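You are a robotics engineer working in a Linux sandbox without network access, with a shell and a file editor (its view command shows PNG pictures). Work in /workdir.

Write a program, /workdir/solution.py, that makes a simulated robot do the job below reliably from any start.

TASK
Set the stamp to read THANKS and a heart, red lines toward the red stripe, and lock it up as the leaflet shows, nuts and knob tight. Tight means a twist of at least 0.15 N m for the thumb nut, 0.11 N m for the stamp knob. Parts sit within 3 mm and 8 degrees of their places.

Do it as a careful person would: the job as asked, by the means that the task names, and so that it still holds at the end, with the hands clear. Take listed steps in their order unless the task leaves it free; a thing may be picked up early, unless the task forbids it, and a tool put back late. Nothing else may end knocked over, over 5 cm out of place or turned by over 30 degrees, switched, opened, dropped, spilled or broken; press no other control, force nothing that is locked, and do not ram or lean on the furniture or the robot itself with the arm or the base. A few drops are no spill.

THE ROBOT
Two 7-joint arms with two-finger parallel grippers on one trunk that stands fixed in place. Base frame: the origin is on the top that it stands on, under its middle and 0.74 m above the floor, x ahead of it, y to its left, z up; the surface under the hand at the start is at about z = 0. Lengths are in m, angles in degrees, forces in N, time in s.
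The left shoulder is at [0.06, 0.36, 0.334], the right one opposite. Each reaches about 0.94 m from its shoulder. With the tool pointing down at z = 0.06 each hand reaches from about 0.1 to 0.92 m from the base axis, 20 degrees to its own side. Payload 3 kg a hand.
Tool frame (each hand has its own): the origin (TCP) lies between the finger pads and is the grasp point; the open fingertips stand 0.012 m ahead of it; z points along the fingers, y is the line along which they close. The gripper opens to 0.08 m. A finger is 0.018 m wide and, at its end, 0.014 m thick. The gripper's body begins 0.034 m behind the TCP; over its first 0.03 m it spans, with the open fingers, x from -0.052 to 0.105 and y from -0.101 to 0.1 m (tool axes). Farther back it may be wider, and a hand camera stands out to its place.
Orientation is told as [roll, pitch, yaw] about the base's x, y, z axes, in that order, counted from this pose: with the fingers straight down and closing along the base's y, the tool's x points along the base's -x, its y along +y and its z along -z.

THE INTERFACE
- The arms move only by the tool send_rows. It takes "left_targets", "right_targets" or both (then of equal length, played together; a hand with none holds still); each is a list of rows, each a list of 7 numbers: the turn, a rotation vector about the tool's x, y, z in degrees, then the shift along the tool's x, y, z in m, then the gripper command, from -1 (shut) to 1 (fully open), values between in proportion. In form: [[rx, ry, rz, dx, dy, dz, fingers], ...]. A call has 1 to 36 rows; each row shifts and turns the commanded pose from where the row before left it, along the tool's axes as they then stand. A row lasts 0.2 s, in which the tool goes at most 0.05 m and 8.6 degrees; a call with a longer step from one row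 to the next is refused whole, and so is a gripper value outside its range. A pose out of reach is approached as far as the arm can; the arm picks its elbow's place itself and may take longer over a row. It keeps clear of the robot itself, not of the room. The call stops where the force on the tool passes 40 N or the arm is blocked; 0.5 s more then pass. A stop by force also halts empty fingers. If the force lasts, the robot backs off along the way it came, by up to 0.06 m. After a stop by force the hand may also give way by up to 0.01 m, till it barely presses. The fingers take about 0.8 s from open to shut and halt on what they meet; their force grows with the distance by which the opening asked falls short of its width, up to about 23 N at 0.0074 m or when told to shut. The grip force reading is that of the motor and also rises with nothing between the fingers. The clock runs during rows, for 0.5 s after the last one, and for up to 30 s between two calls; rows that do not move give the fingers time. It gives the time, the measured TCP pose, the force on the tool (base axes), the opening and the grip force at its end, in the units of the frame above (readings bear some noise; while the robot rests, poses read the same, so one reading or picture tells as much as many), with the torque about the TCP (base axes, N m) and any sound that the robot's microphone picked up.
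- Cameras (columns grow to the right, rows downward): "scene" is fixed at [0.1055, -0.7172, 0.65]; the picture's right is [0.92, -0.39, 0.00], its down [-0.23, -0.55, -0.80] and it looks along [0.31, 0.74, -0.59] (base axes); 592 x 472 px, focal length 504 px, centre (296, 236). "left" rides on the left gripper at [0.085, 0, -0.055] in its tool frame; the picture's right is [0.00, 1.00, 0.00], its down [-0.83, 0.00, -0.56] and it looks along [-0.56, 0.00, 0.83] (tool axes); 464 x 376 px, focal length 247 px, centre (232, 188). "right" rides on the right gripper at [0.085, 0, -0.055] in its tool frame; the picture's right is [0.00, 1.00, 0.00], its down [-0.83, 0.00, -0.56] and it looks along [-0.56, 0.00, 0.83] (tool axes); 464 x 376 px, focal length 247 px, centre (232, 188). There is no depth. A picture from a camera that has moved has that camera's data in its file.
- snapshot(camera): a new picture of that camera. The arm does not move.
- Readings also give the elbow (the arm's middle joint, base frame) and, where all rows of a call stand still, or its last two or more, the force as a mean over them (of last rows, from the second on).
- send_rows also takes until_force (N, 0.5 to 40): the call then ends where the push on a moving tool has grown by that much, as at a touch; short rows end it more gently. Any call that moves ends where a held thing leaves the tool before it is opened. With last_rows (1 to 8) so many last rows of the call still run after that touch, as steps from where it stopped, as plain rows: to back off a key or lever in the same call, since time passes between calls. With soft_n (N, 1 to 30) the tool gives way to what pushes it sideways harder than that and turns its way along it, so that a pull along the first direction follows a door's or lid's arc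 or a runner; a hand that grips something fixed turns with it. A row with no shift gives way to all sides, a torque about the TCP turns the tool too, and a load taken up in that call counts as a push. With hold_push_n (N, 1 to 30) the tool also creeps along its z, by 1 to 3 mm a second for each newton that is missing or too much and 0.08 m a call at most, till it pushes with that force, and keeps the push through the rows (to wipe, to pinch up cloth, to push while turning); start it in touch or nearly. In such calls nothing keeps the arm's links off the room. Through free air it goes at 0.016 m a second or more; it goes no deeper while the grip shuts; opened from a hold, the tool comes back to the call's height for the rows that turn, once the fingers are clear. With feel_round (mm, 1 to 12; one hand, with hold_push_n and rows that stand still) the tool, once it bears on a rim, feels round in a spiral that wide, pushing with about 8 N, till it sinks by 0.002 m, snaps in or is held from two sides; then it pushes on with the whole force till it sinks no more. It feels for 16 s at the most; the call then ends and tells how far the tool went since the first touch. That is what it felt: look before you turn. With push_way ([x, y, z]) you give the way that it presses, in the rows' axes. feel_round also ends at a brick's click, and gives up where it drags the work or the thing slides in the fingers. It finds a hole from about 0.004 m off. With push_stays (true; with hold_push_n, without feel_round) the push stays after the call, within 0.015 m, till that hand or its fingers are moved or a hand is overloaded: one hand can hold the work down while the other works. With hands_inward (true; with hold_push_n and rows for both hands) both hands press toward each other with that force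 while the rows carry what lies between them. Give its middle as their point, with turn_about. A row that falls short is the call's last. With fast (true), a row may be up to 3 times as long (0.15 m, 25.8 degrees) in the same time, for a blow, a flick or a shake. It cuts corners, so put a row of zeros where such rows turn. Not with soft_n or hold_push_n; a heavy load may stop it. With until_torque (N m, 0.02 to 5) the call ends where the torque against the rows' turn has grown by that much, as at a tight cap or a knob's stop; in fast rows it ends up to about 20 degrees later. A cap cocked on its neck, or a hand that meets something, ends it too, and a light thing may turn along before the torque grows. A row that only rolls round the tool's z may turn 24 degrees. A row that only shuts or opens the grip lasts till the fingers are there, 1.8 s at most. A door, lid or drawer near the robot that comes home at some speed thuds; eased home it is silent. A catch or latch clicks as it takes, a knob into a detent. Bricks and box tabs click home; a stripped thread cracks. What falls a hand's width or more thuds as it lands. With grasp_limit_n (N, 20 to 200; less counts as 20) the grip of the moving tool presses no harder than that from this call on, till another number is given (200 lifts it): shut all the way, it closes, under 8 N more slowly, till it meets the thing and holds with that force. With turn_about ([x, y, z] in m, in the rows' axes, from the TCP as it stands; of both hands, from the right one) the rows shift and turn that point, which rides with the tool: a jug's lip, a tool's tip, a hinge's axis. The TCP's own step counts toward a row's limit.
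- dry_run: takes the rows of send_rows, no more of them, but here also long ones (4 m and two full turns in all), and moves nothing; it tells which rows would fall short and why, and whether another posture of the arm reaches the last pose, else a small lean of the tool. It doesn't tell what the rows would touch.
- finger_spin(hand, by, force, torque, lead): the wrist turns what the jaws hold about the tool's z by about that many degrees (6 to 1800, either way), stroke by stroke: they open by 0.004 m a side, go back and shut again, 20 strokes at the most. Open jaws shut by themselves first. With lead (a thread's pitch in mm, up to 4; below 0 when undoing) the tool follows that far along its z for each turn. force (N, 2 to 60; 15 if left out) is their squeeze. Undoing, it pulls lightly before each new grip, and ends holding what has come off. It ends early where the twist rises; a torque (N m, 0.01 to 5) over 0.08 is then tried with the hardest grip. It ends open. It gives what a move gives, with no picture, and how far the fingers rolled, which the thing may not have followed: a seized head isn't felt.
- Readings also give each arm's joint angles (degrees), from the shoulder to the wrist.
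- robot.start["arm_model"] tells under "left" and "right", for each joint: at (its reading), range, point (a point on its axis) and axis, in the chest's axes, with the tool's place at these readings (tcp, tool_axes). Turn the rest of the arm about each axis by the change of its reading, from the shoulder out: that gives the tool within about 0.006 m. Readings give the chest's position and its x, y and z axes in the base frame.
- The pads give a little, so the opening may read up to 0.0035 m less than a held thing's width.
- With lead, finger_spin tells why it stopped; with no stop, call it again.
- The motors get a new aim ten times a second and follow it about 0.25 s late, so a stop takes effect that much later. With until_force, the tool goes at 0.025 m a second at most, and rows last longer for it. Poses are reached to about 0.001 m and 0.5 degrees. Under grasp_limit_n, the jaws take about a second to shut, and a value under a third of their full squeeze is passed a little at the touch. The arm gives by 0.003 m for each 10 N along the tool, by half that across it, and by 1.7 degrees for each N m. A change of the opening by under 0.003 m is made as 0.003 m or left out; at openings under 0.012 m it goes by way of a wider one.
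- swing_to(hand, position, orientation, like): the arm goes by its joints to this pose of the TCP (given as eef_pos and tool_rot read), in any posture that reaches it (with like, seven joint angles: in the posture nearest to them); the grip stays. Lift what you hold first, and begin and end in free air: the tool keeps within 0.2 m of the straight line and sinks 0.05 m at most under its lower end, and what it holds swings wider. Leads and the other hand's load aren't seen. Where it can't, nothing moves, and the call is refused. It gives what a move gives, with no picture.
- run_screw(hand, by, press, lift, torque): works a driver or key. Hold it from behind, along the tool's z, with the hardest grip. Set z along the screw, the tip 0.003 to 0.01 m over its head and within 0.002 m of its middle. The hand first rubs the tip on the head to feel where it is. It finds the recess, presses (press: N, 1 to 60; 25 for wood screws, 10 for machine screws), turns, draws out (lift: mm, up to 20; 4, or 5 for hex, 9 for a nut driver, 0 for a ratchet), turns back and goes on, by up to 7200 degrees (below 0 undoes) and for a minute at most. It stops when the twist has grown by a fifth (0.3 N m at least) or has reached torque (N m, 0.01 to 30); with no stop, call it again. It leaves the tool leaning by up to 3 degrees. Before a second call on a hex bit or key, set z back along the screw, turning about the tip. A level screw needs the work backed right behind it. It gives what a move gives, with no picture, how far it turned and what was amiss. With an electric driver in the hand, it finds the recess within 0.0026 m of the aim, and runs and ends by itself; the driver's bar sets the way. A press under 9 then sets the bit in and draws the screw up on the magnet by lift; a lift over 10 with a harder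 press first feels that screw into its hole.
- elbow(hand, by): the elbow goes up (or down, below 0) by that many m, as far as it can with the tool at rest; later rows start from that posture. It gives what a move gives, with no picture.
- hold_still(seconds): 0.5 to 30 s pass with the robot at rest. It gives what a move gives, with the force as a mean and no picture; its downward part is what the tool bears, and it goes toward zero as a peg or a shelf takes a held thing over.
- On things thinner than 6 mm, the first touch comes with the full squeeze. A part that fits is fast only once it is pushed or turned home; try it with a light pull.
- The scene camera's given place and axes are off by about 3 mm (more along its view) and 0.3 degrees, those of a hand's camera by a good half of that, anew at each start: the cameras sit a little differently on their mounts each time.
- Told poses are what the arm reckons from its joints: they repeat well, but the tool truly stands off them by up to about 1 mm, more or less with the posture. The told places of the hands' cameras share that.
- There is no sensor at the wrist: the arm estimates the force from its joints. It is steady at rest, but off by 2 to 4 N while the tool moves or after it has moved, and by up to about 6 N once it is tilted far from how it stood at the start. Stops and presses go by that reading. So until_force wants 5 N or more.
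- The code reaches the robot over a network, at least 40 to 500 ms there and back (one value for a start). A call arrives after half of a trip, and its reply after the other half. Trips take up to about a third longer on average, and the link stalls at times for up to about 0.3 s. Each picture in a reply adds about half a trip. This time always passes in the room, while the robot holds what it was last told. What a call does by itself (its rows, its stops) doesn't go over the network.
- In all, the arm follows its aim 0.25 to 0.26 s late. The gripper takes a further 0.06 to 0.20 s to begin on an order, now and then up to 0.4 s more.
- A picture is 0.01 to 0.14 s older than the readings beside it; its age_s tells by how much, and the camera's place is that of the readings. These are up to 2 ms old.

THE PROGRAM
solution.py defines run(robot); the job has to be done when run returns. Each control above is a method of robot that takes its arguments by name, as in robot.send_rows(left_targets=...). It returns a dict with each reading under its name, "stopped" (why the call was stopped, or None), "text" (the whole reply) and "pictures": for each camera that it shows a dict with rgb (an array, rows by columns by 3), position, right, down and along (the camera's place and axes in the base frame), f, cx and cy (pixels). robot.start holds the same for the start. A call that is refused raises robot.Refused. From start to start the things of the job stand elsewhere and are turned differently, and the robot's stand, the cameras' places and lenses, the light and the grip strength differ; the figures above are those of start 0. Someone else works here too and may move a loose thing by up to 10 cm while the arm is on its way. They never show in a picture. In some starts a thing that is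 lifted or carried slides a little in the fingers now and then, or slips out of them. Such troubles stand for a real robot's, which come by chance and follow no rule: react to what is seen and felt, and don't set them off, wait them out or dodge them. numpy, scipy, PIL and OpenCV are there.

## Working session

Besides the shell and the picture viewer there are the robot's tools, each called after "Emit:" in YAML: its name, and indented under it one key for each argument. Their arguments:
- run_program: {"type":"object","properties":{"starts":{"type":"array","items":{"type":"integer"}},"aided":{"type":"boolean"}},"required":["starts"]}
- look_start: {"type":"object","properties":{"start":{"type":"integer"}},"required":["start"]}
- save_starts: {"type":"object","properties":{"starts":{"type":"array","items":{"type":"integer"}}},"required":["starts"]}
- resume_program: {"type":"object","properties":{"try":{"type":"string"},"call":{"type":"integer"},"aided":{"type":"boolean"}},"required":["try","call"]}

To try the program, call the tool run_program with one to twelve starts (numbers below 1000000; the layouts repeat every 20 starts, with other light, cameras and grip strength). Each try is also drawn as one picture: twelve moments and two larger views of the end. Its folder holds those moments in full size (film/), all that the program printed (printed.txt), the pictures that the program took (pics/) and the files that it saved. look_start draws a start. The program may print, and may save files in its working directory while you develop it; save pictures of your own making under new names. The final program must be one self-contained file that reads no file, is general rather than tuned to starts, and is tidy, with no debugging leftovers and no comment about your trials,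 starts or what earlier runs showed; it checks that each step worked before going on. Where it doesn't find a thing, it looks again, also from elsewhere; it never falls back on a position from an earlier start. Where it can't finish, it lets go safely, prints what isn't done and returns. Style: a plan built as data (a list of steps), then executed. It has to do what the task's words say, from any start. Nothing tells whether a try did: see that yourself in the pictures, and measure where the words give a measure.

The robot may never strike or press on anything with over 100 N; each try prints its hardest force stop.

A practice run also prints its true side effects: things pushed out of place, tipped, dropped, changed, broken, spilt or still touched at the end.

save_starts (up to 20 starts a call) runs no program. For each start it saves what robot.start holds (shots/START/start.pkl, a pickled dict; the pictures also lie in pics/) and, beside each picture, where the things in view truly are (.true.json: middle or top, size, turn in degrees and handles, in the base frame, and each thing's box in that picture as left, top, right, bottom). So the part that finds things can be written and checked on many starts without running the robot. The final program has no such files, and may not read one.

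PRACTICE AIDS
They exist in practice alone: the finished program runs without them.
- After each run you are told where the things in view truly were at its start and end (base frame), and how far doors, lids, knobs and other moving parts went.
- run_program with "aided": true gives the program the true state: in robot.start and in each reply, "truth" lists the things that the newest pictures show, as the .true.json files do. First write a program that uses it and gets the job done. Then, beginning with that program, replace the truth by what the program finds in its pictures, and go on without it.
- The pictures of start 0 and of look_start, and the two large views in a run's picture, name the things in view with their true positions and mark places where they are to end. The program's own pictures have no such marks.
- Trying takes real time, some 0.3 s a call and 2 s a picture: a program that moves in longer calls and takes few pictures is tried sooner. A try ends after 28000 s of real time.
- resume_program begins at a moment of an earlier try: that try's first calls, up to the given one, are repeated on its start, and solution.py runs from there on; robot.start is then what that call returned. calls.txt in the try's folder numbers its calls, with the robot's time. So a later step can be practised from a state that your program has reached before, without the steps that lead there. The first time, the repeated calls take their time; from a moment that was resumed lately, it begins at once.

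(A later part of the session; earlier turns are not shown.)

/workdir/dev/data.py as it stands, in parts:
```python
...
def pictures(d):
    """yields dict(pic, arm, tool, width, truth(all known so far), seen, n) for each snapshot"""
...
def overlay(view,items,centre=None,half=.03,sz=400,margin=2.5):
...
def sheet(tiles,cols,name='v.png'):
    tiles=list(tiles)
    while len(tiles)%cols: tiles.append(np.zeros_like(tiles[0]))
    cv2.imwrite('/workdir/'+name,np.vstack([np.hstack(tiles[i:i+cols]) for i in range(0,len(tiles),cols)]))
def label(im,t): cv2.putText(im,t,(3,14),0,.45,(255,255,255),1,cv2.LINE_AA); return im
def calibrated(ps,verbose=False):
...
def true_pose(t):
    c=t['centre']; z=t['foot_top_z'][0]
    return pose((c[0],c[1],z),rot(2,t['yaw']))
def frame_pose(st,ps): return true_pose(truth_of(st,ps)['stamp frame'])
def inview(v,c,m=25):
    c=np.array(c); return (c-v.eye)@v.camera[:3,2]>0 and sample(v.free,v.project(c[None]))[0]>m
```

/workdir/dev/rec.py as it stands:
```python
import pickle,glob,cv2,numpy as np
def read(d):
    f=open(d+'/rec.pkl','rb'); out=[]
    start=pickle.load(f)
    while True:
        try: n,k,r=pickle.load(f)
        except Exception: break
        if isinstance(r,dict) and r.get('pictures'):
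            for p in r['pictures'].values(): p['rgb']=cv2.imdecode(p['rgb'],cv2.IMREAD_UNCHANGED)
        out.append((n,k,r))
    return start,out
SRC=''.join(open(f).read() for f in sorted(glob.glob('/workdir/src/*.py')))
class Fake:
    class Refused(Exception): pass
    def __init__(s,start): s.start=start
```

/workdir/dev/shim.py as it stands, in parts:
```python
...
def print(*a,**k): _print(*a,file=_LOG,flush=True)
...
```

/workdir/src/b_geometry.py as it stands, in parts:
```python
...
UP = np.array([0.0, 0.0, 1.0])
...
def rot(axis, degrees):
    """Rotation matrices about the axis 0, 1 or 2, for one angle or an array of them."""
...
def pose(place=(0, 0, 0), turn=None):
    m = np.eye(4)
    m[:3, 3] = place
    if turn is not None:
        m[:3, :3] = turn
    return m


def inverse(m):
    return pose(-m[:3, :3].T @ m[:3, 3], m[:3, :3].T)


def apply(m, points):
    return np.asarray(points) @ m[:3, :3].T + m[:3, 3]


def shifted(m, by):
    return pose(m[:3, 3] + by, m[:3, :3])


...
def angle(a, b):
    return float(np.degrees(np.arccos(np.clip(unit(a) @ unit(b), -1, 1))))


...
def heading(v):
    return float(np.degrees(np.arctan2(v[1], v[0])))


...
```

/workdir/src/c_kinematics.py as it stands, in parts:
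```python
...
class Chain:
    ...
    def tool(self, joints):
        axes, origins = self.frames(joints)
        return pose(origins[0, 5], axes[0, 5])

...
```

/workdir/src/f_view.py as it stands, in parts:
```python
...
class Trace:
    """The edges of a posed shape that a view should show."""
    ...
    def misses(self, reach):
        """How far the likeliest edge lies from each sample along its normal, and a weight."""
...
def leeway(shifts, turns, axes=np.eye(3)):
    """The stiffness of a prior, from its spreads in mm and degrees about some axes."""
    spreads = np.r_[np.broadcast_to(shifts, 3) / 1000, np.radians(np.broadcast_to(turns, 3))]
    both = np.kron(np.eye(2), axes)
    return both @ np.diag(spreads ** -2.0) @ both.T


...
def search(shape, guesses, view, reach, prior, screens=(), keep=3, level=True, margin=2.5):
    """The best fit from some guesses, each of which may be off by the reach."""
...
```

View /workdir/v.png

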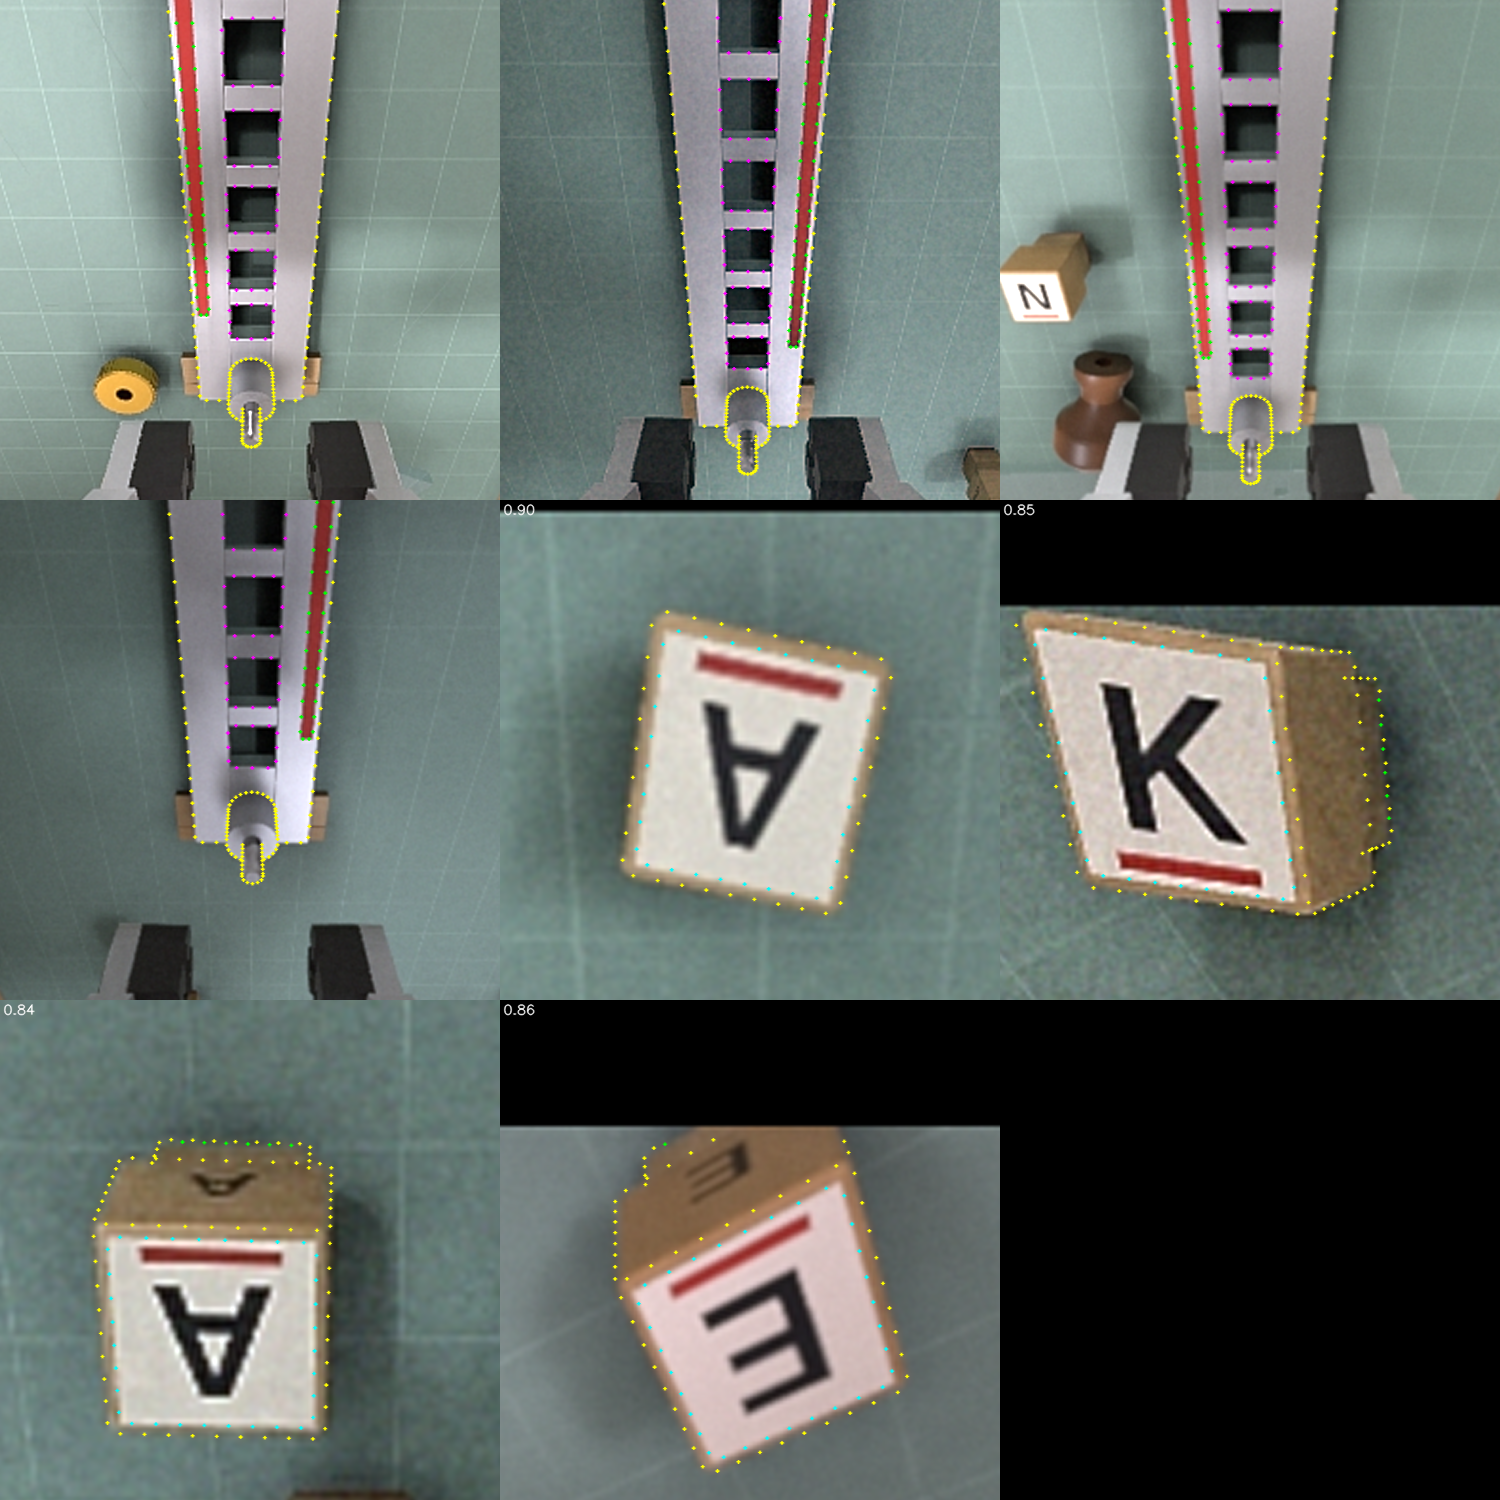

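```bash
cd /workdir; cat > dev/t_geom.py <<'E'
import sys;sys.path.insert(0,'/workdir/dev')
from data import *
import collections
E=collections.defaultdict(list); OFF=collections.defaultdict(list); tiles=[]
def acc(name,shape,at,v,key):
    t=Trace(v,shape,at); m,w=t.misses(1.5); loc=apply(inverse(at),t.points)*1000
    mm=m*((t.points-v.eye)@v.camera[:3,2])/v.focal*1000
    for l,x,ww,c in zip(loc,mm,w,t.cues):
        if ww>.4: E[name,key(l,c)].append(x)
def lying(shape,c,yaw,tilt):
    R=rot(2,yaw)@rot(1,tilt); at=pose((0,0,0),R); p=apply(at,shape.skin)
    return shifted(at,np.array(c)-(p.min(0)+p.max(0))/2)
for d in sorted(glob.glob('runs/016_start*')):
    st,ps=pictures(d); calibrated(ps); F=frame_pose(st,ps)
    for P in ps:
        v=P['view']
        for t in P['seen']:
            if 'centre' not in t or not inview(v,t['centre'],30): continue
            dist=np.linalg.norm(v.eye-t['centre'])
            if dist>.19: continue
            n=t['name']
            if 'block' in n and t['tilt']<2:
                T=true_pose(t); at,s=search(BLOCK,[T],v,.003,leeway((3,3,.1),(.1,.1,2)))
                if s>.7: OFF['block'].append(v.tool[:3,:3].T@(at-T)[:3,3]*1000); acc('block',BLOCK,at,v,lambda l,c:(c,round(max(abs(l[:2])),1),round(l[2]) if round(l[2],1) in(0,2,14,30) else -1))
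            if 'frame' in n:
                at,s=search(FRAME,[F],v,.005,leeway(5,(.1,.1,1)))
                OFF['frame'].append(v.tool[:3,:3].T@(at-F)[:3,3]*1000); acc('frame',FRAME,at,v,lambda l,c:(c,round(abs(l[1]),1) if round(abs(l[1]),1) in(20,7.5,14.5,18.3) and l[2]<14.1 else 'x',int(l[2]//8)))
            if 'nut' in n and t['tilt']<2:
                T=true_pose(t); at,s=search(NUT,[T],v,.003,leeway((3,3,.1),.1))
                OFF['nut'].append(v.tool[:3,:3].T@(at-T)[:3,3]*1000); acc('nut',NUT,at,v,lambda l,c:(c,round(np.hypot(*l[:2]),0),round(l[2]/2)*2))
            if 'nut' in n and t['tilt']>30:
                at,s=search(NUT,[lying(NUT,t['centre'],y,t['tilt']) for y in range(0,360,15)],v,.005,leeway(3,10)); tiles.append(label(overlay(v,[(NUT,at)],t['centre'],.02),f'{s:.2f} {angle(at[:3,2],UP):.0f} {t["tilt"]}'))
            if 'knob' in n and t['tilt']>30:
                at,s=search(KNOB,[lying(KNOB,t['centre'],y,t['tilt']) for y in range(0,360,15)],v,.008,leeway((5,5,2),(3,3,15)))
                acc('knob',KNOB,at,v,lambda l,c:int(l[2]//2*2)); 
                if sum(1 for x in tiles)<16 and dist<.15: tiles.append(label(overlay(v,[(KNOB,at)],t['centre'],.03),f'{s:.2f} {heading(at[:3,2]):.0f} {t["yaw"]}'))
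for k,o in OFF.items(): print(k,len(o),np.median(o,0).round(2),np.std(o,0).round(2))
for nm in('block','frame','nut','knob'): print(nm,'; '.join(f'{tuple(map(lambda z:z if isinstance(z,str) else float(z),k[1])) if isinstance(k[1],tuple) else k[1]} {np.median(x):+.2f}' for k,x in sorted(E.items(),key=lambda kv:str(kv[0]) if kv[0][0]!='knob' else '%03d'%kv[0][1]) if k[0]==nm and len(x)>12))
sheet(tiles[:12],4)
E
python3 dev/t_geom.py
```

```text
block 58 [-0.44  0.19 -0.  ] [0.67 1.01 0.16]
frame 16 [-0.53 -0.07 -0.55] [1.12 0.94 0.48]
nut 25 [-0.29 -0.03  0.01] [0.85 1.2  0.51]
block (0.0, 7.0, -1.0) +0.09; (0.0, 7.0, 2.0) -0.01; (0.0, 9.0, -1.0) +0.10; (0.0, 9.0, 14.0) +0.07; (0.0, 9.0, 30.0) +0.34; (1.0, 8.0, 30.0) -0.25; (3.0, 6.2, 0.0) +0.08
frame (0.0, 'x', 1.0) +0.03; (0.0, 'x', 2.0) +0.04; (0.0, 'x', 3.0) -0.03; (0.0, 'x', 4.0) +0.05; (0.0, 'x', 5.0) +0.22; (0.0, 20.0, 1.0) +0.02; (0.0, 7.5, 1.0) -0.01; (2.0, 'x', 1.0) +0.21; (2.0, 7.5, 1.0) +0.28; (3.0, 'x', 1.0) +0.14; (3.0, 14.5, 1.0) +0.13; (3.0, 18.3, 1.0) -0.09
nut (0.0, 12.0, 12.0) -0.06; (2.0, 3.0, 12.0) -0.05; (2.0, 3.0, 14.0) -0.08; (4.0, 11.0, 12.0) +0.07; (4.0, 11.0, 14.0) +0.06; (4.0, 12.0, 10.0) +0.13; (4.0, 12.0, 12.0) +0.13; (4.0, 12.0, 4.0) +0.36; (4.0, 12.0, 6.0) +0.52; (4.0, 12.0, 8.0) +0.32; (4.0, 7.0, 0.0) -0.83
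knob -2 -0.06; 0 -0.08; 2 -0.21; 4 -0.18; 6 -0.09; 8 -0.41; 10 -0.83; 12 -0.50; 14 -0.00; 16 +0.25; 18 +0.60; 20 +0.37; 22 +0.18; 24 +0.07; 26 +0.33; 28 +0.33; 30 +0.19; 32 +0.04; 34 -0.37; 36 -0.51; 38 -0.13; 40 +0.38; 42 -0.07; 44 +0.08
```

```bash
cd /workdir; ls; wc -l src/* dev/*; cat src/a_head.py src/b_geometry.py src/c_kinematics.py
```

```text
dev
pics
runs
shots
show_truth.py
solution.py
src
start0
sw.npy
v.png
v2.png
   16 src/a_head.py
  122 src/b_geometry.py
  103 src/c_kinematics.py
  206 src/d_arm.py
  147 src/e_shapes.py
  202 src/f_view.py
   21 dev/base0.py
   41 dev/base1.py
    7 dev/build.py
   56 dev/data.py
   17 dev/kin0.py
   17 dev/mont.py
   18 dev/pv.py
   15 dev/rec.py
   39 dev/shim.py
   39 dev/t_geom.py
   21 dev/t_kin.py
   26 dev/t_swing.py
   21 dev/x_common.py
   41 dev/x_data.py
   28 dev/x_mech.py
   13 dev/x_probe.py
   22 dev/x_swing.py
 1238 total
"""Sets a letter stamp to THANKS and a heart and locks it up.

The hand cameras find the parts, which are then fitted with models of their edges.
Every part is moved by the same means: choose an arm and a grip that are clear at both
ends, look again from close by, take it, measure it in the fingers, seat it, check it.
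Lengths are in m; poses are 4 x 4 matrices in the base frame.
"""
import itertools
from dataclasses import dataclass, field
from functools import cached_property

import cv2
import numpy as np
from scipy import ndimage
from scipy.spatial.transform import Rotation


# ---------------------------------------------------------------- geometry

UP = np.array([0.0, 0.0, 1.0])
DOWNWARD = np.diag([-1.0, 1.0, -1.0])


def rot(axis, degrees):
    """Rotation matrices about the axis 0, 1 or 2, for one angle or an array of them."""
    a = np.radians(degrees)
    i, j = (axis + 1) % 3, (axis + 2) % 3
    m = np.zeros(np.shape(a) + (3, 3))
    m[..., axis, axis] = 1
    m[..., i, i] = m[..., j, j] = np.cos(a)
    m[..., j, i] = np.sin(a)
    m[..., i, j] = -np.sin(a)
    return m


def pose(place=(0, 0, 0), turn=None):
    m = np.eye(4)
    m[:3, 3] = place
    if turn is not None:
        m[:3, :3] = turn
    return m


def inverse(m):
    return pose(-m[:3, :3].T @ m[:3, 3], m[:3, :3].T)


def apply(m, points):
    return np.asarray(points) @ m[:3, :3].T + m[:3, 3]


def shifted(m, by):
    return pose(m[:3, 3] + by, m[:3, :3])


def nudged(m, step):
    """The pose after a shift and a turn about its own origin, both in base axes."""
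    return pose(m[:3, 3] + step[:3], Rotation.from_rotvec(step[3:]).as_matrix() @ m[:3, :3])


def unit(v):
    return v / np.maximum(np.linalg.norm(v, axis=-1, keepdims=True), 1e-12)


def angle(a, b):
    return float(np.degrees(np.arccos(np.clip(unit(a) @ unit(b), -1, 1))))


def gap(a, b):
    """Distance and angle between two poses."""
    turn = Rotation.from_matrix(a[:3, :3].T @ b[:3, :3]).magnitude()
    return float(np.linalg.norm(a[:3, 3] - b[:3, 3])), float(np.degrees(turn))


def heading(v):
    return float(np.degrees(np.arctan2(v[1], v[0])))


def wrap(degrees, low=-180.0):
    return (degrees - low) % 360 + low


def tool_pose(place, yaw=0.0, pitch=0.0):
    """A tool pointing down; a pitch above 0 raises the camera's side."""
    return pose(place, rot(2, yaw) @ rot(1, pitch) @ DOWNWARD)


def lattice(low, high, step):
    """Points on the faces of a box."""
    axes = [np.linspace(a, b, max(2, int(np.ceil((b - a) / step)) + 1)) for a, b in zip(low, high)]
    points = np.array(list(itertools.product(*axes)))
    return points[(np.isclose(points, low) | np.isclose(points, high)).any(1)]


@dataclass
class Solid:
    """A box or, with a profile of (radius, height) pairs, a turned body round its own z."""
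    at: np.ndarray
    half: np.ndarray
    profile: np.ndarray = None

    def moved(self, by):
        return Solid(by @ self.at, self.half, self.profile)

    def distance(self, points):
        local = (points - self.at[:3, 3]) @ self.at[:3, :3]
        over = np.abs(local) - self.half
        if self.profile is not None:
            radius = np.interp(local[:, 2], self.profile[:, 1], self.profile[:, 0])
            over[:, 0] = np.hypot(local[:, 0], local[:, 1]) - radius
            over[:, 1] = -1
        return np.linalg.norm(np.maximum(over, 0), axis=1) + np.minimum(over.max(1), 0)


def box(low, high):
    """A box between two corners, given in mm."""
    low, high = np.array(low) / 1000, np.array(high) / 1000
    return Solid(pose((low + high) / 2), (high - low) / 2)


def turned(profile, x=0.0):
    """A turned body from (radius, height) pairs in mm, from the bottom up."""
    profile = np.array(profile) / 1000
    middle, radius = (profile[0, 1] + profile[-1, 1]) / 2, profile[:, 0].max()
    half = np.array([radius, radius, profile[-1, 1] - middle])
    return Solid(pose((x / 1000, 0, middle)), half, profile - (0, middle))


def clearance(solids, points, reach=0.05):
    """Distance of points from the solids and the table's plane; exact where under the reach."""
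    flat = points.reshape(-1, 3)
    nearest = flat[:, 2].copy()
    low, high = flat.min(0, initial=9) - reach, flat.max(0, initial=-9) + reach
    for solid in solids:
        middle, extent = solid.at[:3, 3], np.abs(solid.at[:3, :3]) @ solid.half
        if (middle + extent > low).all() and (middle - extent < high).all():
            nearest = np.minimum(nearest, solid.distance(flat))
    return nearest.reshape(points.shape[:-1])

# ---------------------------------------------------------------- the arms' build

UPPER_ARM = np.array([0.0825, 0.0, 0.316])
FOREARM = np.array([-0.0825, 0.0, 0.384])
WRIST_TO_TCP = np.array([-0.088, 0.0, 0.207])
MOST_FOLDED = 165.0
FINGER_TIP = 0.012
HAND_BODY = np.vstack([
    lattice((-0.025, -0.101, -0.045), (0.025, 0.101, -0.034), 0.013),
    lattice((-0.052, -0.101, -0.11), (0.034, 0.101, -0.045), 0.022),
    lattice((0.03, -0.008, -0.075), (0.07, 0.008, -0.055), 0.02),
    lattice((0.068, -0.016, -0.08), (0.102, 0.016, -0.05), 0.016)])
FINGER = np.vstack([
    lattice((-0.009, 0.0, -0.008), (0.009, 0.014, FINGER_TIP), 0.005),
    lattice((-0.01, 0.004, -0.022), (0.01, 0.02, -0.012), 0.01),
    lattice((-0.011, 0.008, -0.034), (0.011, 0.027, -0.026), 0.01)])
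# Balls that cover the links: (link, x, y, z, radius); link 0 is the foot, 5 the hand.
BALLS = np.array(
    [(0, 0, 0, z, r) for z, r in ((-0.29, 0.095), (-0.2, 0.07), (-0.1, 0.07), (0, 0.085))]
    + [(1, 0, 0, 0.11, 0.06), (1, 0, 0, 0.21, 0.06), (1, 0.0825, 0, 0.316, 0.085)]
    + [(2, -0.0825, 0, z, 0.06) for z in (0.1, 0.19)]
    + [(3, 0, 0, -0.09, 0.06), (3, 0, 0, 0, 0.075)]
    + [(4, -0.088, 0, z, r) for z, r in ((-0.035, 0.064), (0.01, 0.058), (0.065, 0.052))]
    + [(5, 0, y, -0.072, 0.036) for y in (-0.075, -0.0375, 0, 0.0375, 0.075)]
    + [(5, 0.087, 0, -0.06, 0.024)])
LINK_OF, RADII = BALLS[:, 0].astype(int), BALLS[:, 4]
MAST = box((-60, -60, 0), (60, 60, 1000))


def hand_points(opening):
    finger = FINGER + (0, opening / 2, 0)
    return np.vstack([finger, finger * (1, -1, 1), HAND_BODY])


class Chain:
    """Forward and inverse kinematics of one arm, in the joint angles that it reads."""

    def __init__(self, model, chest):
        self.shoulder = np.array(model["point"][0]) + chest
        self.low, self.high = np.array(model["range"]).T
        self.high[3] = min(self.high[3], MOST_FOLDED)
        side = np.sign(model["axis"][0][2])
        self.signs = np.array([side, 1, side, 1, side, 1, side])

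    def frames(self, joints):
        """Axes and origins of the six links, for an array of postures."""
        q = np.atleast_2d(joints) * self.signs
        upper = rot(2, q[:, 0]) @ rot(1, q[:, 1]) @ rot(2, q[:, 2])
        fore = upper @ rot(1, q[:, 3])
        rolled = fore @ rot(2, q[:, 4])
        wrist = rolled @ rot(1, q[:, 5])
        root = np.broadcast_to(self.shoulder, (len(q), 3))
        elbow = root + upper @ UPPER_ARM
        centre = elbow + fore @ FOREARM
        axes = [rot(2, q[:, 0]), upper, fore, rolled, wrist, wrist @ rot(2, q[:, 6])]
        origins = [root, root, elbow, centre, centre, centre + wrist @ WRIST_TO_TCP]
        return np.stack(axes, 1), np.stack(origins, 1)

    def tool(self, joints):
        axes, origins = self.frames(joints)
        return pose(origins[0, 5], axes[0, 5])

    def balls(self, joints):
        axes, origins = self.frames(joints)
        return origins[:, LINK_OF] + np.einsum("nbij,bj->nbi", axes[:, LINK_OF], BALLS[:, 1:4])

    def margin(self, joints):
        return np.minimum(joints - self.low, self.high - joints)

    def solve(self, tool):
        """The postures that reach a pose, one family for each angle of the last joint."""
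        q7 = np.arange(self.low[6] + 2, self.high[6], 2.0) * self.signs[6]
        wrist = tool[:3, :3] @ rot(2, -q7)
        line = tool[:3, 3] - wrist @ WRIST_TO_TCP - self.shoulder
        a, b = np.linalg.norm(UPPER_ARM), np.linalg.norm(FOREARM)
        cosine = ((line ** 2).sum(1) - a * a - b * b) / (2 * a * b)
        q4 = np.degrees(np.arccos(np.clip(cosine, -1, 1))) + angle(UPPER_ARM, FOREARM)
        u = rot(1, -q4) @ UPPER_ARM + FOREARM
        w = np.einsum("nji,nj->ni", wrist, line)
        sine = -w[:, 1] / u[:, 0]
        real = (np.abs(cosine) < 1) & (np.abs(sine) < 1)
        q4, q7, u, w, wrist = q4[real], q7[real], u[real], w[real], wrist[real]
        found = []
        first = np.degrees(np.arcsin(sine[real]))
        for q5 in (first, 180 - first):
            q6 = np.degrees(np.arctan2(u[:, 0] * np.cos(np.radians(q5)), u[:, 2])
                            - np.arctan2(w[:, 0], w[:, 2]))
            m = wrist @ rot(1, -q6) @ rot(2, -q5) @ rot(1, -q4)
            q1 = np.degrees(np.arctan2(m[:, 1, 2], m[:, 0, 2]))
            q2 = np.degrees(np.arccos(np.clip(m[:, 2, 2], -1, 1)))
            q3 = np.degrees(np.arctan2(m[:, 2, 1], -m[:, 2, 0]))
            found.append(np.stack([q1, q2, q3, q4, q5, q6, q7], 1))
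            found.append(np.stack([q1 + 180, -q2, q3 + 180, q4, q5, q6, q7], 1))
        joints = wrap(np.vstack(found) * self.signs, self.low)
        return joints[self.margin(joints).min(1) > 2]

    def strain(self, joints):
        """How awkward postures are: near the joints' ends, or wound up."""
        tight = np.maximum(0, 1 - self.margin(joints) / (20, 20, 20, 9, 20, 20, 25)) ** 2
        wound = (joints[:, [0, 2, 4]] / (200, 110, 100)) ** 2
        return 3 * tight.sum(1) + wound.sum(1) + 2 * (joints[:, 3] < 45)
```

```bash
cd /workdir; cat src/d_arm.py src/e_shapes.py
```

```text
# ---------------------------------------------------------------- moving an arm

PARKED = np.array([-35.0, -25.0, 0.0, 140.0, 0.0, 65.0, -35.0])


class Setback(Exception):
    """Something did not go as planned; the step may be tried again."""


class Arm:
    """One arm with its gripper and camera."""

    def __init__(self, robot, name, readings):
        self.robot, self.name, self.readings = robot, name, readings
        self.chain = Chain(robot.start["arm_model"][name], np.array(readings["chest position"]))
        self.other = None
        self.aim, self.opening = self.tool, self.width
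        self.load = np.zeros((0, 3))
        self.told_mount = inverse(self.tool) @ told_pose(robot.start["pictures"][name])
        self.mount = self.told_mount
        self.random = np.random.default_rng(0)

    def reading(self, what):
        return np.array(self.readings[f"{self.name}_{what}"], float)

    @property
    def tool(self):
        turn = Rotation.from_euler("xyz", self.reading("tool_rot"), degrees=True).as_matrix()
        return pose(self.reading("eef_pos"), turn @ DOWNWARD)

    @property
    def joints(self):
        return self.reading("joint angles")

    @property
    def width(self):
        return float(self.reading("width"))

    def call(self, control, **arguments):
        reply = getattr(self.robot, control)(**arguments)
        self.readings.update(reply)
        return reply

    def look(self):
        picture = self.robot.snapshot(camera=self.name)["pictures"][self.name]
        tool = told_pose(picture) @ inverse(self.told_mount)
        return View(picture, tool @ self.mount, tool, self.width)

    # -- short moves along a line

    def line(self, goal, step=0.03, rests=0, **options):
        """Moves along a straight line; tells why it stopped, or None."""
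        shift = goal[:3, 3] - self.aim[:3, 3]
        turn = Rotation.from_matrix(self.aim[:3, :3].T @ goal[:3, :3]).as_rotvec()
        count = int(np.ceil(max(1, np.linalg.norm(shift) / step, np.linalg.norm(turn) / 0.13)))
        count = min(count, 36 - rests)
        fingers = float(np.clip(self.opening / 0.04 - 1, -1, 1))
        rows = []
        for i in range(count):
            axes = self.aim[:3, :3] @ Rotation.from_rotvec(turn * i / count).as_matrix()
            rows.append(np.r_[np.degrees(turn) / count, shift @ axes / count, fingers].tolist())
        rows += [[0.0] * 6 + [fingers]] * rests
        reply = self.call("send_rows", **{f"{self.name}_targets": rows}, **options)
        distance, turned = gap(self.tool, goal)
        off_aim = distance > 0.004 or turned > 2
        self.aim = self.tool if reply["stopped"] or off_aim or "hold_push_n" in options else goal
        return reply["stopped"] or ("fell short" if off_aim and "hold_push_n" not in options else None)

    def move(self, goal, **options):
        stopped = self.line(goal, **options)
        if stopped:
            raise Setback(f"the {self.name} hand did not arrive: {stopped}")

    def grip(self, opening):
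        self.opening = opening
        self.line(self.aim)

    # -- postures and long moves

    def room(self, joints, solids):
        """Clearance of the links from the room and the robot, for each posture."""
        balls = self.chain.balls(joints)
        links, ends, roots = (LINK_OF > 0) & (LINK_OF < 5), LINK_OF > 2, LINK_OF < 2

        def apart(mine, theirs, their_radii):
            d = np.linalg.norm(balls[:, mine, None] - theirs[:, None], axis=-1)
            return (d - RADII[mine, None] - their_radii).min((1, 2))

        return np.min([
            (clearance(solids, balls[:, links], 0.12) - RADII[links]).min(1),
            apart(ends, balls[:, roots], RADII[roots]),
            apart(LINK_OF > 0, self.other.chain.balls(PARKED), RADII)], axis=0)

    def postures(self, tool, solids, near=None):
        """Clear postures for a pose with their costs, the best first."""
        joints = self.chain.solve(tool)
        if not len(joints):
            return joints, np.zeros(0)
        room = self.room(joints, solids)
        cost = self.chain.strain(joints) + 40 * np.maximum(0, 0.03 - room)
        if near is not None:
            cost += (((joints - near) / (150, 100, 150, 150, 150, 150, 500)) ** 2).sum(1)
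        order = np.argsort(cost)
        order = order[room[order] > 0.005]
        return joints[order], cost[order]

    def posture(self, tools, solids, near=None):
        """The best posture for the first pose from which the others lie close by, and its cost."""
        first, costs = self.postures(tools[0], solids, near)
        for tool in tools[1:]:
            others, other_costs = self.postures(tool, solids) if len(first) else (first, costs)
            if not len(others):
                return None, np.inf
            change = np.abs(first[:, None] - others).max(2)
            costs = costs + (other_costs / 2 + np.where(change < 22, change / 40, np.inf)).min(1)
        if not len(first) or not np.isfinite(costs.min()):
            return None, np.inf
        return first[costs.argmin()], float(costs.min())

    def leg_rise(self, start, end, solids):
        """How high the tool rises between two postures, or None if that way is not clear."""
        count = int(np.abs(end - start).max() / 2.5) + 4
        joints = np.linspace(start, end, count)
        axes, origins = (part[:, 5] for part in self.chain.frames(joints))
        straight = np.linspace(origins[0], origins[-1], count)
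        if (np.linalg.norm(origins - straight, axis=1).max() > 0.16
                or origins[:, 2].min() < min(origins[0, 2], origins[-1, 2]) - 0.035):
            return None
        points = np.vstack([hand_points(self.width), self.load])[::2]
        hand = clearance(solids, origins[:, None] + points @ axes.transpose(0, 2, 1)).min(1)
        for room, wanted in ((hand, 0.012), (self.room(joints, solids), 0.005)):
            if room.min() < min(wanted, min(room[0], room[-1]) - 0.002):
                return None
        return origins[:, 2].max()

    def drawn_to(self, joints, place, direction):
        """A posture near the given one that has the tool near a place and a direction."""
        for _ in range(8):
            axes, origins = self.chain.frames(np.vstack([joints, joints + np.eye(7)]))
            state = np.hstack([origins[:, 5] * (0.4, 0.4, 1), 0.05 * axes[:, 5, :, 2]])
            slope = (state[1:] - state[0]).T
            miss = np.r_[place * (0.4, 0.4, 1), 0.05 * direction] - state[0]
            joints = joints + slope.T @ np.linalg.solve(slope @ slope.T + 1e-6 * np.eye(6), miss)
            joints = np.clip(joints, self.chain.low + 5, self.chain.high - 5)
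        return joints

    def routes(self, end, solids):
        """Clear chains of postures from here to the end: low and direct ones first."""
        start = self.joints
        a, b = self.chain.tool(start), self.chain.tool(end)
        ceiling = max(a[2, 3], b[2, 3]) + (0.03 if len(self.load) else 1.0)

        def between(legs, lift):
            return [self.drawn_to(start + t * (end - start),
                                  (1 - t) * a[:3, 3] + t * b[:3, 3] + lift * UP,
                                  unit((1 - t) * a[:3, 2] + t * b[:3, 2]))
                    for t in np.arange(1, legs) / legs]

        def over(lift):
            return [self.drawn_to(q, m[:3, 3] + lift * UP, m[:3, 2]) for q, m in ((start, a), (end, b))]

        def ways():
            for legs, lift in ((1, 0), (2, 0), (2, 0.015), (3, 0.015), (4, 0.015)):
                yield between(legs, lift), ceiling
            for lift in (0.03, 0.06, 0.12, 0.2):
                up, down = over(lift)
                for legs in (1, 2, 3):
                    yield between(legs, lift), np.inf
                    yield [up] + between(legs, lift) + [down], np.inf
            for spread in np.linspace(8, 45, 150):
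                middle = between(2, 0.1)[0] + self.random.normal(0, spread, 7)
                middle = np.clip(middle, self.chain.low + 8, self.chain.high - 8)
                up, down = over(0.08)
                yield [up, middle, down], np.inf

        for stops, highest in ways():
            chain = [start] + stops + [end]
            rises = (self.leg_rise(p, q, solids) for p, q in zip(chain, chain[1:]))
            if all(rise is not None and rise < highest for rise in rises):
                yield chain[1:]

    def swing(self, joints, tool=None):
        tool = self.chain.tool(joints) if tool is None else tool
        turn = Rotation.from_matrix(tool[:3, :3] @ DOWNWARD).as_euler("xyz", degrees=True)
        reply = self.call("swing_to", hand=self.name, position=tool[:3, 3].tolist(),
                          orientation=turn.tolist(), like=joints.tolist())
        if reply["stopped"] or gap(self.tool, tool)[0] > 0.005:
            self.aim = self.tool
            raise Setback(f"the {self.name} arm did not arrive: {reply['stopped']}")
        self.aim = tool

    def travel(self, end, solids, tool=None):
        """Goes through free air to a posture."""
        for attempt in range(5):
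            route = next(itertools.islice(self.routes(end, solids), 2 * attempt, None), None)
            if route is None:
                break
            try:
                for joints in route[:-1]:
                    self.swing(joints)
                return self.swing(end, tool)
            except self.robot.Refused:
                continue
        raise Setback(f"the {self.name} arm finds no clear way")



# ---------------------------------------------------------------- shapes and their edges

ANY, BRIGHT, DARK, RED, BRASS, BLUE = range(6)
POINT, TANGENT, INWARD, FACE_A, FACE_B = (slice(i, i + 3) for i in range(0, 15, 3))
CUE = 15


def edge_rows(points, tangent, inward, face_a, face_b, cue):
    """Samples of an edge. The cue names what the side called inward has more of."""
    columns = np.broadcast_arrays(points, tangent, inward, face_a, face_b)
    return np.hstack(columns + (np.full((len(points), 1), cue),))


def segment(start, end, inward, face_a, face_b, cue=ANY, step=2.0):
    """Samples between two points given in mm."""
    start, end = np.array(start, float), np.array(end, float)
    count = max(2, round(np.linalg.norm(end - start) / step))
    points = start + np.outer((np.arange(count) + 0.5) / count, end - start)
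    return edge_rows(points / 1000, unit(end - start), inward, face_a, face_b, cue)


def rectangle(low, high, z, cue=ANY, side=0, up=1, step=2.0):
    """The rim of a level face; side is 1 on a body, -1 round a hole and 0 round a print."""
    corners = [(low[0], low[1], z), (high[0], low[1], z), (high[0], high[1], z), (low[0], high[1], z)]
    rows = []
    for start, end in zip(corners, corners[1:] + corners[:1]):
        inward = np.cross(UP, unit(np.subtract(end, start)))
        rows.append(segment(start, end, inward, up * UP, -inward if side > 0 else up * UP, cue, step))
    return np.vstack(rows)


def cube_edges(half, bottom, top, with_top=True):
    rows = [rectangle((-half, -half), (half, half), bottom, side=1, up=-1)]
    if with_top:
        rows.append(rectangle((-half, -half), (half, half), top, side=1))
    for x, y in itertools.product((-1, 1), repeat=2):
        rows.append(segment((x * half, y * half, bottom), (x * half, y * half, top),
                            (-x, -y, 0), (x, 0, 0), (0, y, 0)))
    return np.vstack(rows)


def circle(radius, z, cue=ANY, up=1, x=0.0, is_rim=False, step=2.0):
    a = np.linspace(0, 2 * np.pi, max(12, round(2 * np.pi * radius / step)), endpoint=False)
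    out = np.stack([np.cos(a), np.sin(a), 0 * a], 1)
    return edge_rows((radius * out + (x, 0, z)) / 1000, np.cross(UP, out), -out, up * UP,
                     out if is_rim else up * UP, cue)


def silhouette(solid, eye, cue):
    """The outline of a turned body as an eye sees it, both in the part's axes."""
    profile = np.vstack([(0, solid.profile[0, 1]), solid.profile, (0, solid.profile[-1, 1])])
    eye = eye - solid.at[:3, 3]
    far, bearing = np.hypot(eye[0], eye[1]), np.arctan2(eye[1], eye[0])
    along = np.diff(profile, axis=0)
    normals = unit(along[:, ::-1] * (1, -1))

    def facing(i, a):
        return normals[i, 0] * (far * np.cos(a) - profile[i, 0]) + normals[i, 1] * (eye[2] - profile[i, 1])

    def lifted(pairs, a):
        r, z, a = np.broadcast_arrays(pairs[..., 0], pairs[..., 1], a + bearing)
        return np.stack([r * np.cos(a), r * np.sin(a), z], -1)

    rows = [np.zeros((0, 16))]
    for i in range(1, len(along)):
        if normals[i - 1, 0] * normals[i, 1] > normals[i - 1, 1] * normals[i, 0]:
            a = np.linspace(-np.pi, np.pi, max(12, round(profile[i, 0] * 3200)), endpoint=False)
            a = a[facing(i - 1, a) * facing(i, a) < 0]
            rows.append(edge_rows(lifted(profile[i], a), lifted(np.array([1, 0]), a + np.pi / 2),
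                                  -lifted(normals[i - 1] + normals[i], a), 0 * UP, 0 * UP, cue))
        count = round(np.linalg.norm(along[i]) / 0.0018)
        if count and facing(i, 0) * facing(i, np.pi) < 0:
            a = np.arccos(-facing(i, np.pi / 2) / (normals[i, 0] * far))
            pairs = profile[i] + np.outer((np.arange(count) + 0.5) / count, along[i])
            rows += [edge_rows(lifted(pairs, b), lifted(unit(along[i]), b), -lifted(normals[i], b),
                               0 * UP, 0 * UP, cue) for b in (a, -a)]
    rows = np.vstack(rows)
    rows[:, POINT] += solid.at[:3, 3]
    return rows


@dataclass
class Shape:
    """A part's bodies and edges in its own axes, the origin in the middle of its underside."""
    name: str
    solids: list
    edges: np.ndarray = field(default_factory=lambda: np.zeros((0, 16)))
    round_cue: int = ANY
    is_clear: bool = False

    def outline(self, eye):
        """The samples of edges that face an eye, which is given in the part's axes."""
        sight = unit(eye - self.edges[:, POINT])
        a, b = ((self.edges[:, face] * sight).sum(1) for face in (FACE_A, FACE_B))
        rows = [self.edges[np.maximum(a, b) > 0.1]]
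        rows += [silhouette(solid, eye, self.round_cue) for solid in self.solids if solid.profile is not None]
        return np.vstack(rows)

    def placed(self, at):
        return [solid.moved(at) for solid in self.solids]

    @cached_property
    def skin(self):
        """Points all over the part."""
        points = []
        for solid in self.solids:
            if solid.profile is None:
                local = lattice(-solid.half, solid.half, 0.009)
            else:
                local = np.vstack([rot(2, np.arange(0, 360, 30)) @ (r, 0, z) for r, z in solid.profile])
            points.append(apply(solid.at, local))
        return np.vstack(points)


WINDOWS = np.arange(-3, 4) * 21.0
STUDS = (-88.0, 88.0)
BLOCK = Shape(
    "block", [box((-9, -9, 14), (9, 9, 30)), box((-7, -7, 0), (7, 7, 14))],
    np.vstack([cube_edges(9, 14, 30), cube_edges(7, 2, 14, with_top=False),
               rectangle((-8, -8), (8, 8), 30, BRIGHT),
               rectangle((-6.2, -6.2), (6.2, 6.2), 0, RED, side=1, up=-1)]))
NUT = Shape(
    "nut", [turned([(6.5, 0), (6.5, 2.5), (12, 4.5), (12, 12.3), (11.3, 13)])],
    np.vstack([circle(3, 13, DARK), circle(3, 0, DARK, up=-1), circle(11.6, 12.8)]), BRASS)
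KNOB = Shape("knob", [turned([(10.5, 0), (10.5, 3), (7, 10), (7, 14), (17, 26), (17, 34), (14, 41), (8, 44)])])
PLATE = Shape(
    "plate", [box((-102, -18, 0), (102, 18, 6)), turned([(5, 6), (5, 8), (3, 8.1), (3, 16.3), (2.3, 17)])],
    rectangle((-102, -18), (102, 18), 6, BLUE, step=4.0), BRASS, is_clear=True)
FRAME = Shape(
    "frame", [box((-102, -20, 0), (102, 20, 14))]
    + [turned([(8, 14), (8, 30), (3, 30.1), (3, 44.3), (2.3, 45)], x) for x in STUDS],
    np.vstack([rectangle((-102, -20), (102, 20), 14, side=1, step=5.0),
               rectangle((-60, -18.3), (60, -14.5), 14, RED, step=5.0)]
              + [rectangle((x - 7.5, -7.5), (x + 7.5, 7.5), 14, DARK, step=5.0) for x in WINDOWS]))


def pads_shape(opening):
    """The edges of the fingers' dark pads, in the tool's axes."""
    edges, x, tip, back = [], 8.35, 9.3, -6.1
    for side in (-1, 1):
        inner, outer = side * (500 * opening + 2.5), side * (500 * opening + 9.4)
        edges += [segment((x, inner, tip), (x, outer - side, tip), -UP, (1, 0, 0), (1, 0, 0), DARK, 1),
                  segment((-x, inner, back), (-x, outer - 2 * side, back), (1, 0, 0), -UP, -UP, DARK, 1),
                  segment((x, outer, tip - 1), (x, outer, back + 2), (0, -side, 0), (1, 0, 0), (1, 0, 0), DARK, 1)]
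    return Shape("pads", [], np.vstack(edges))
```

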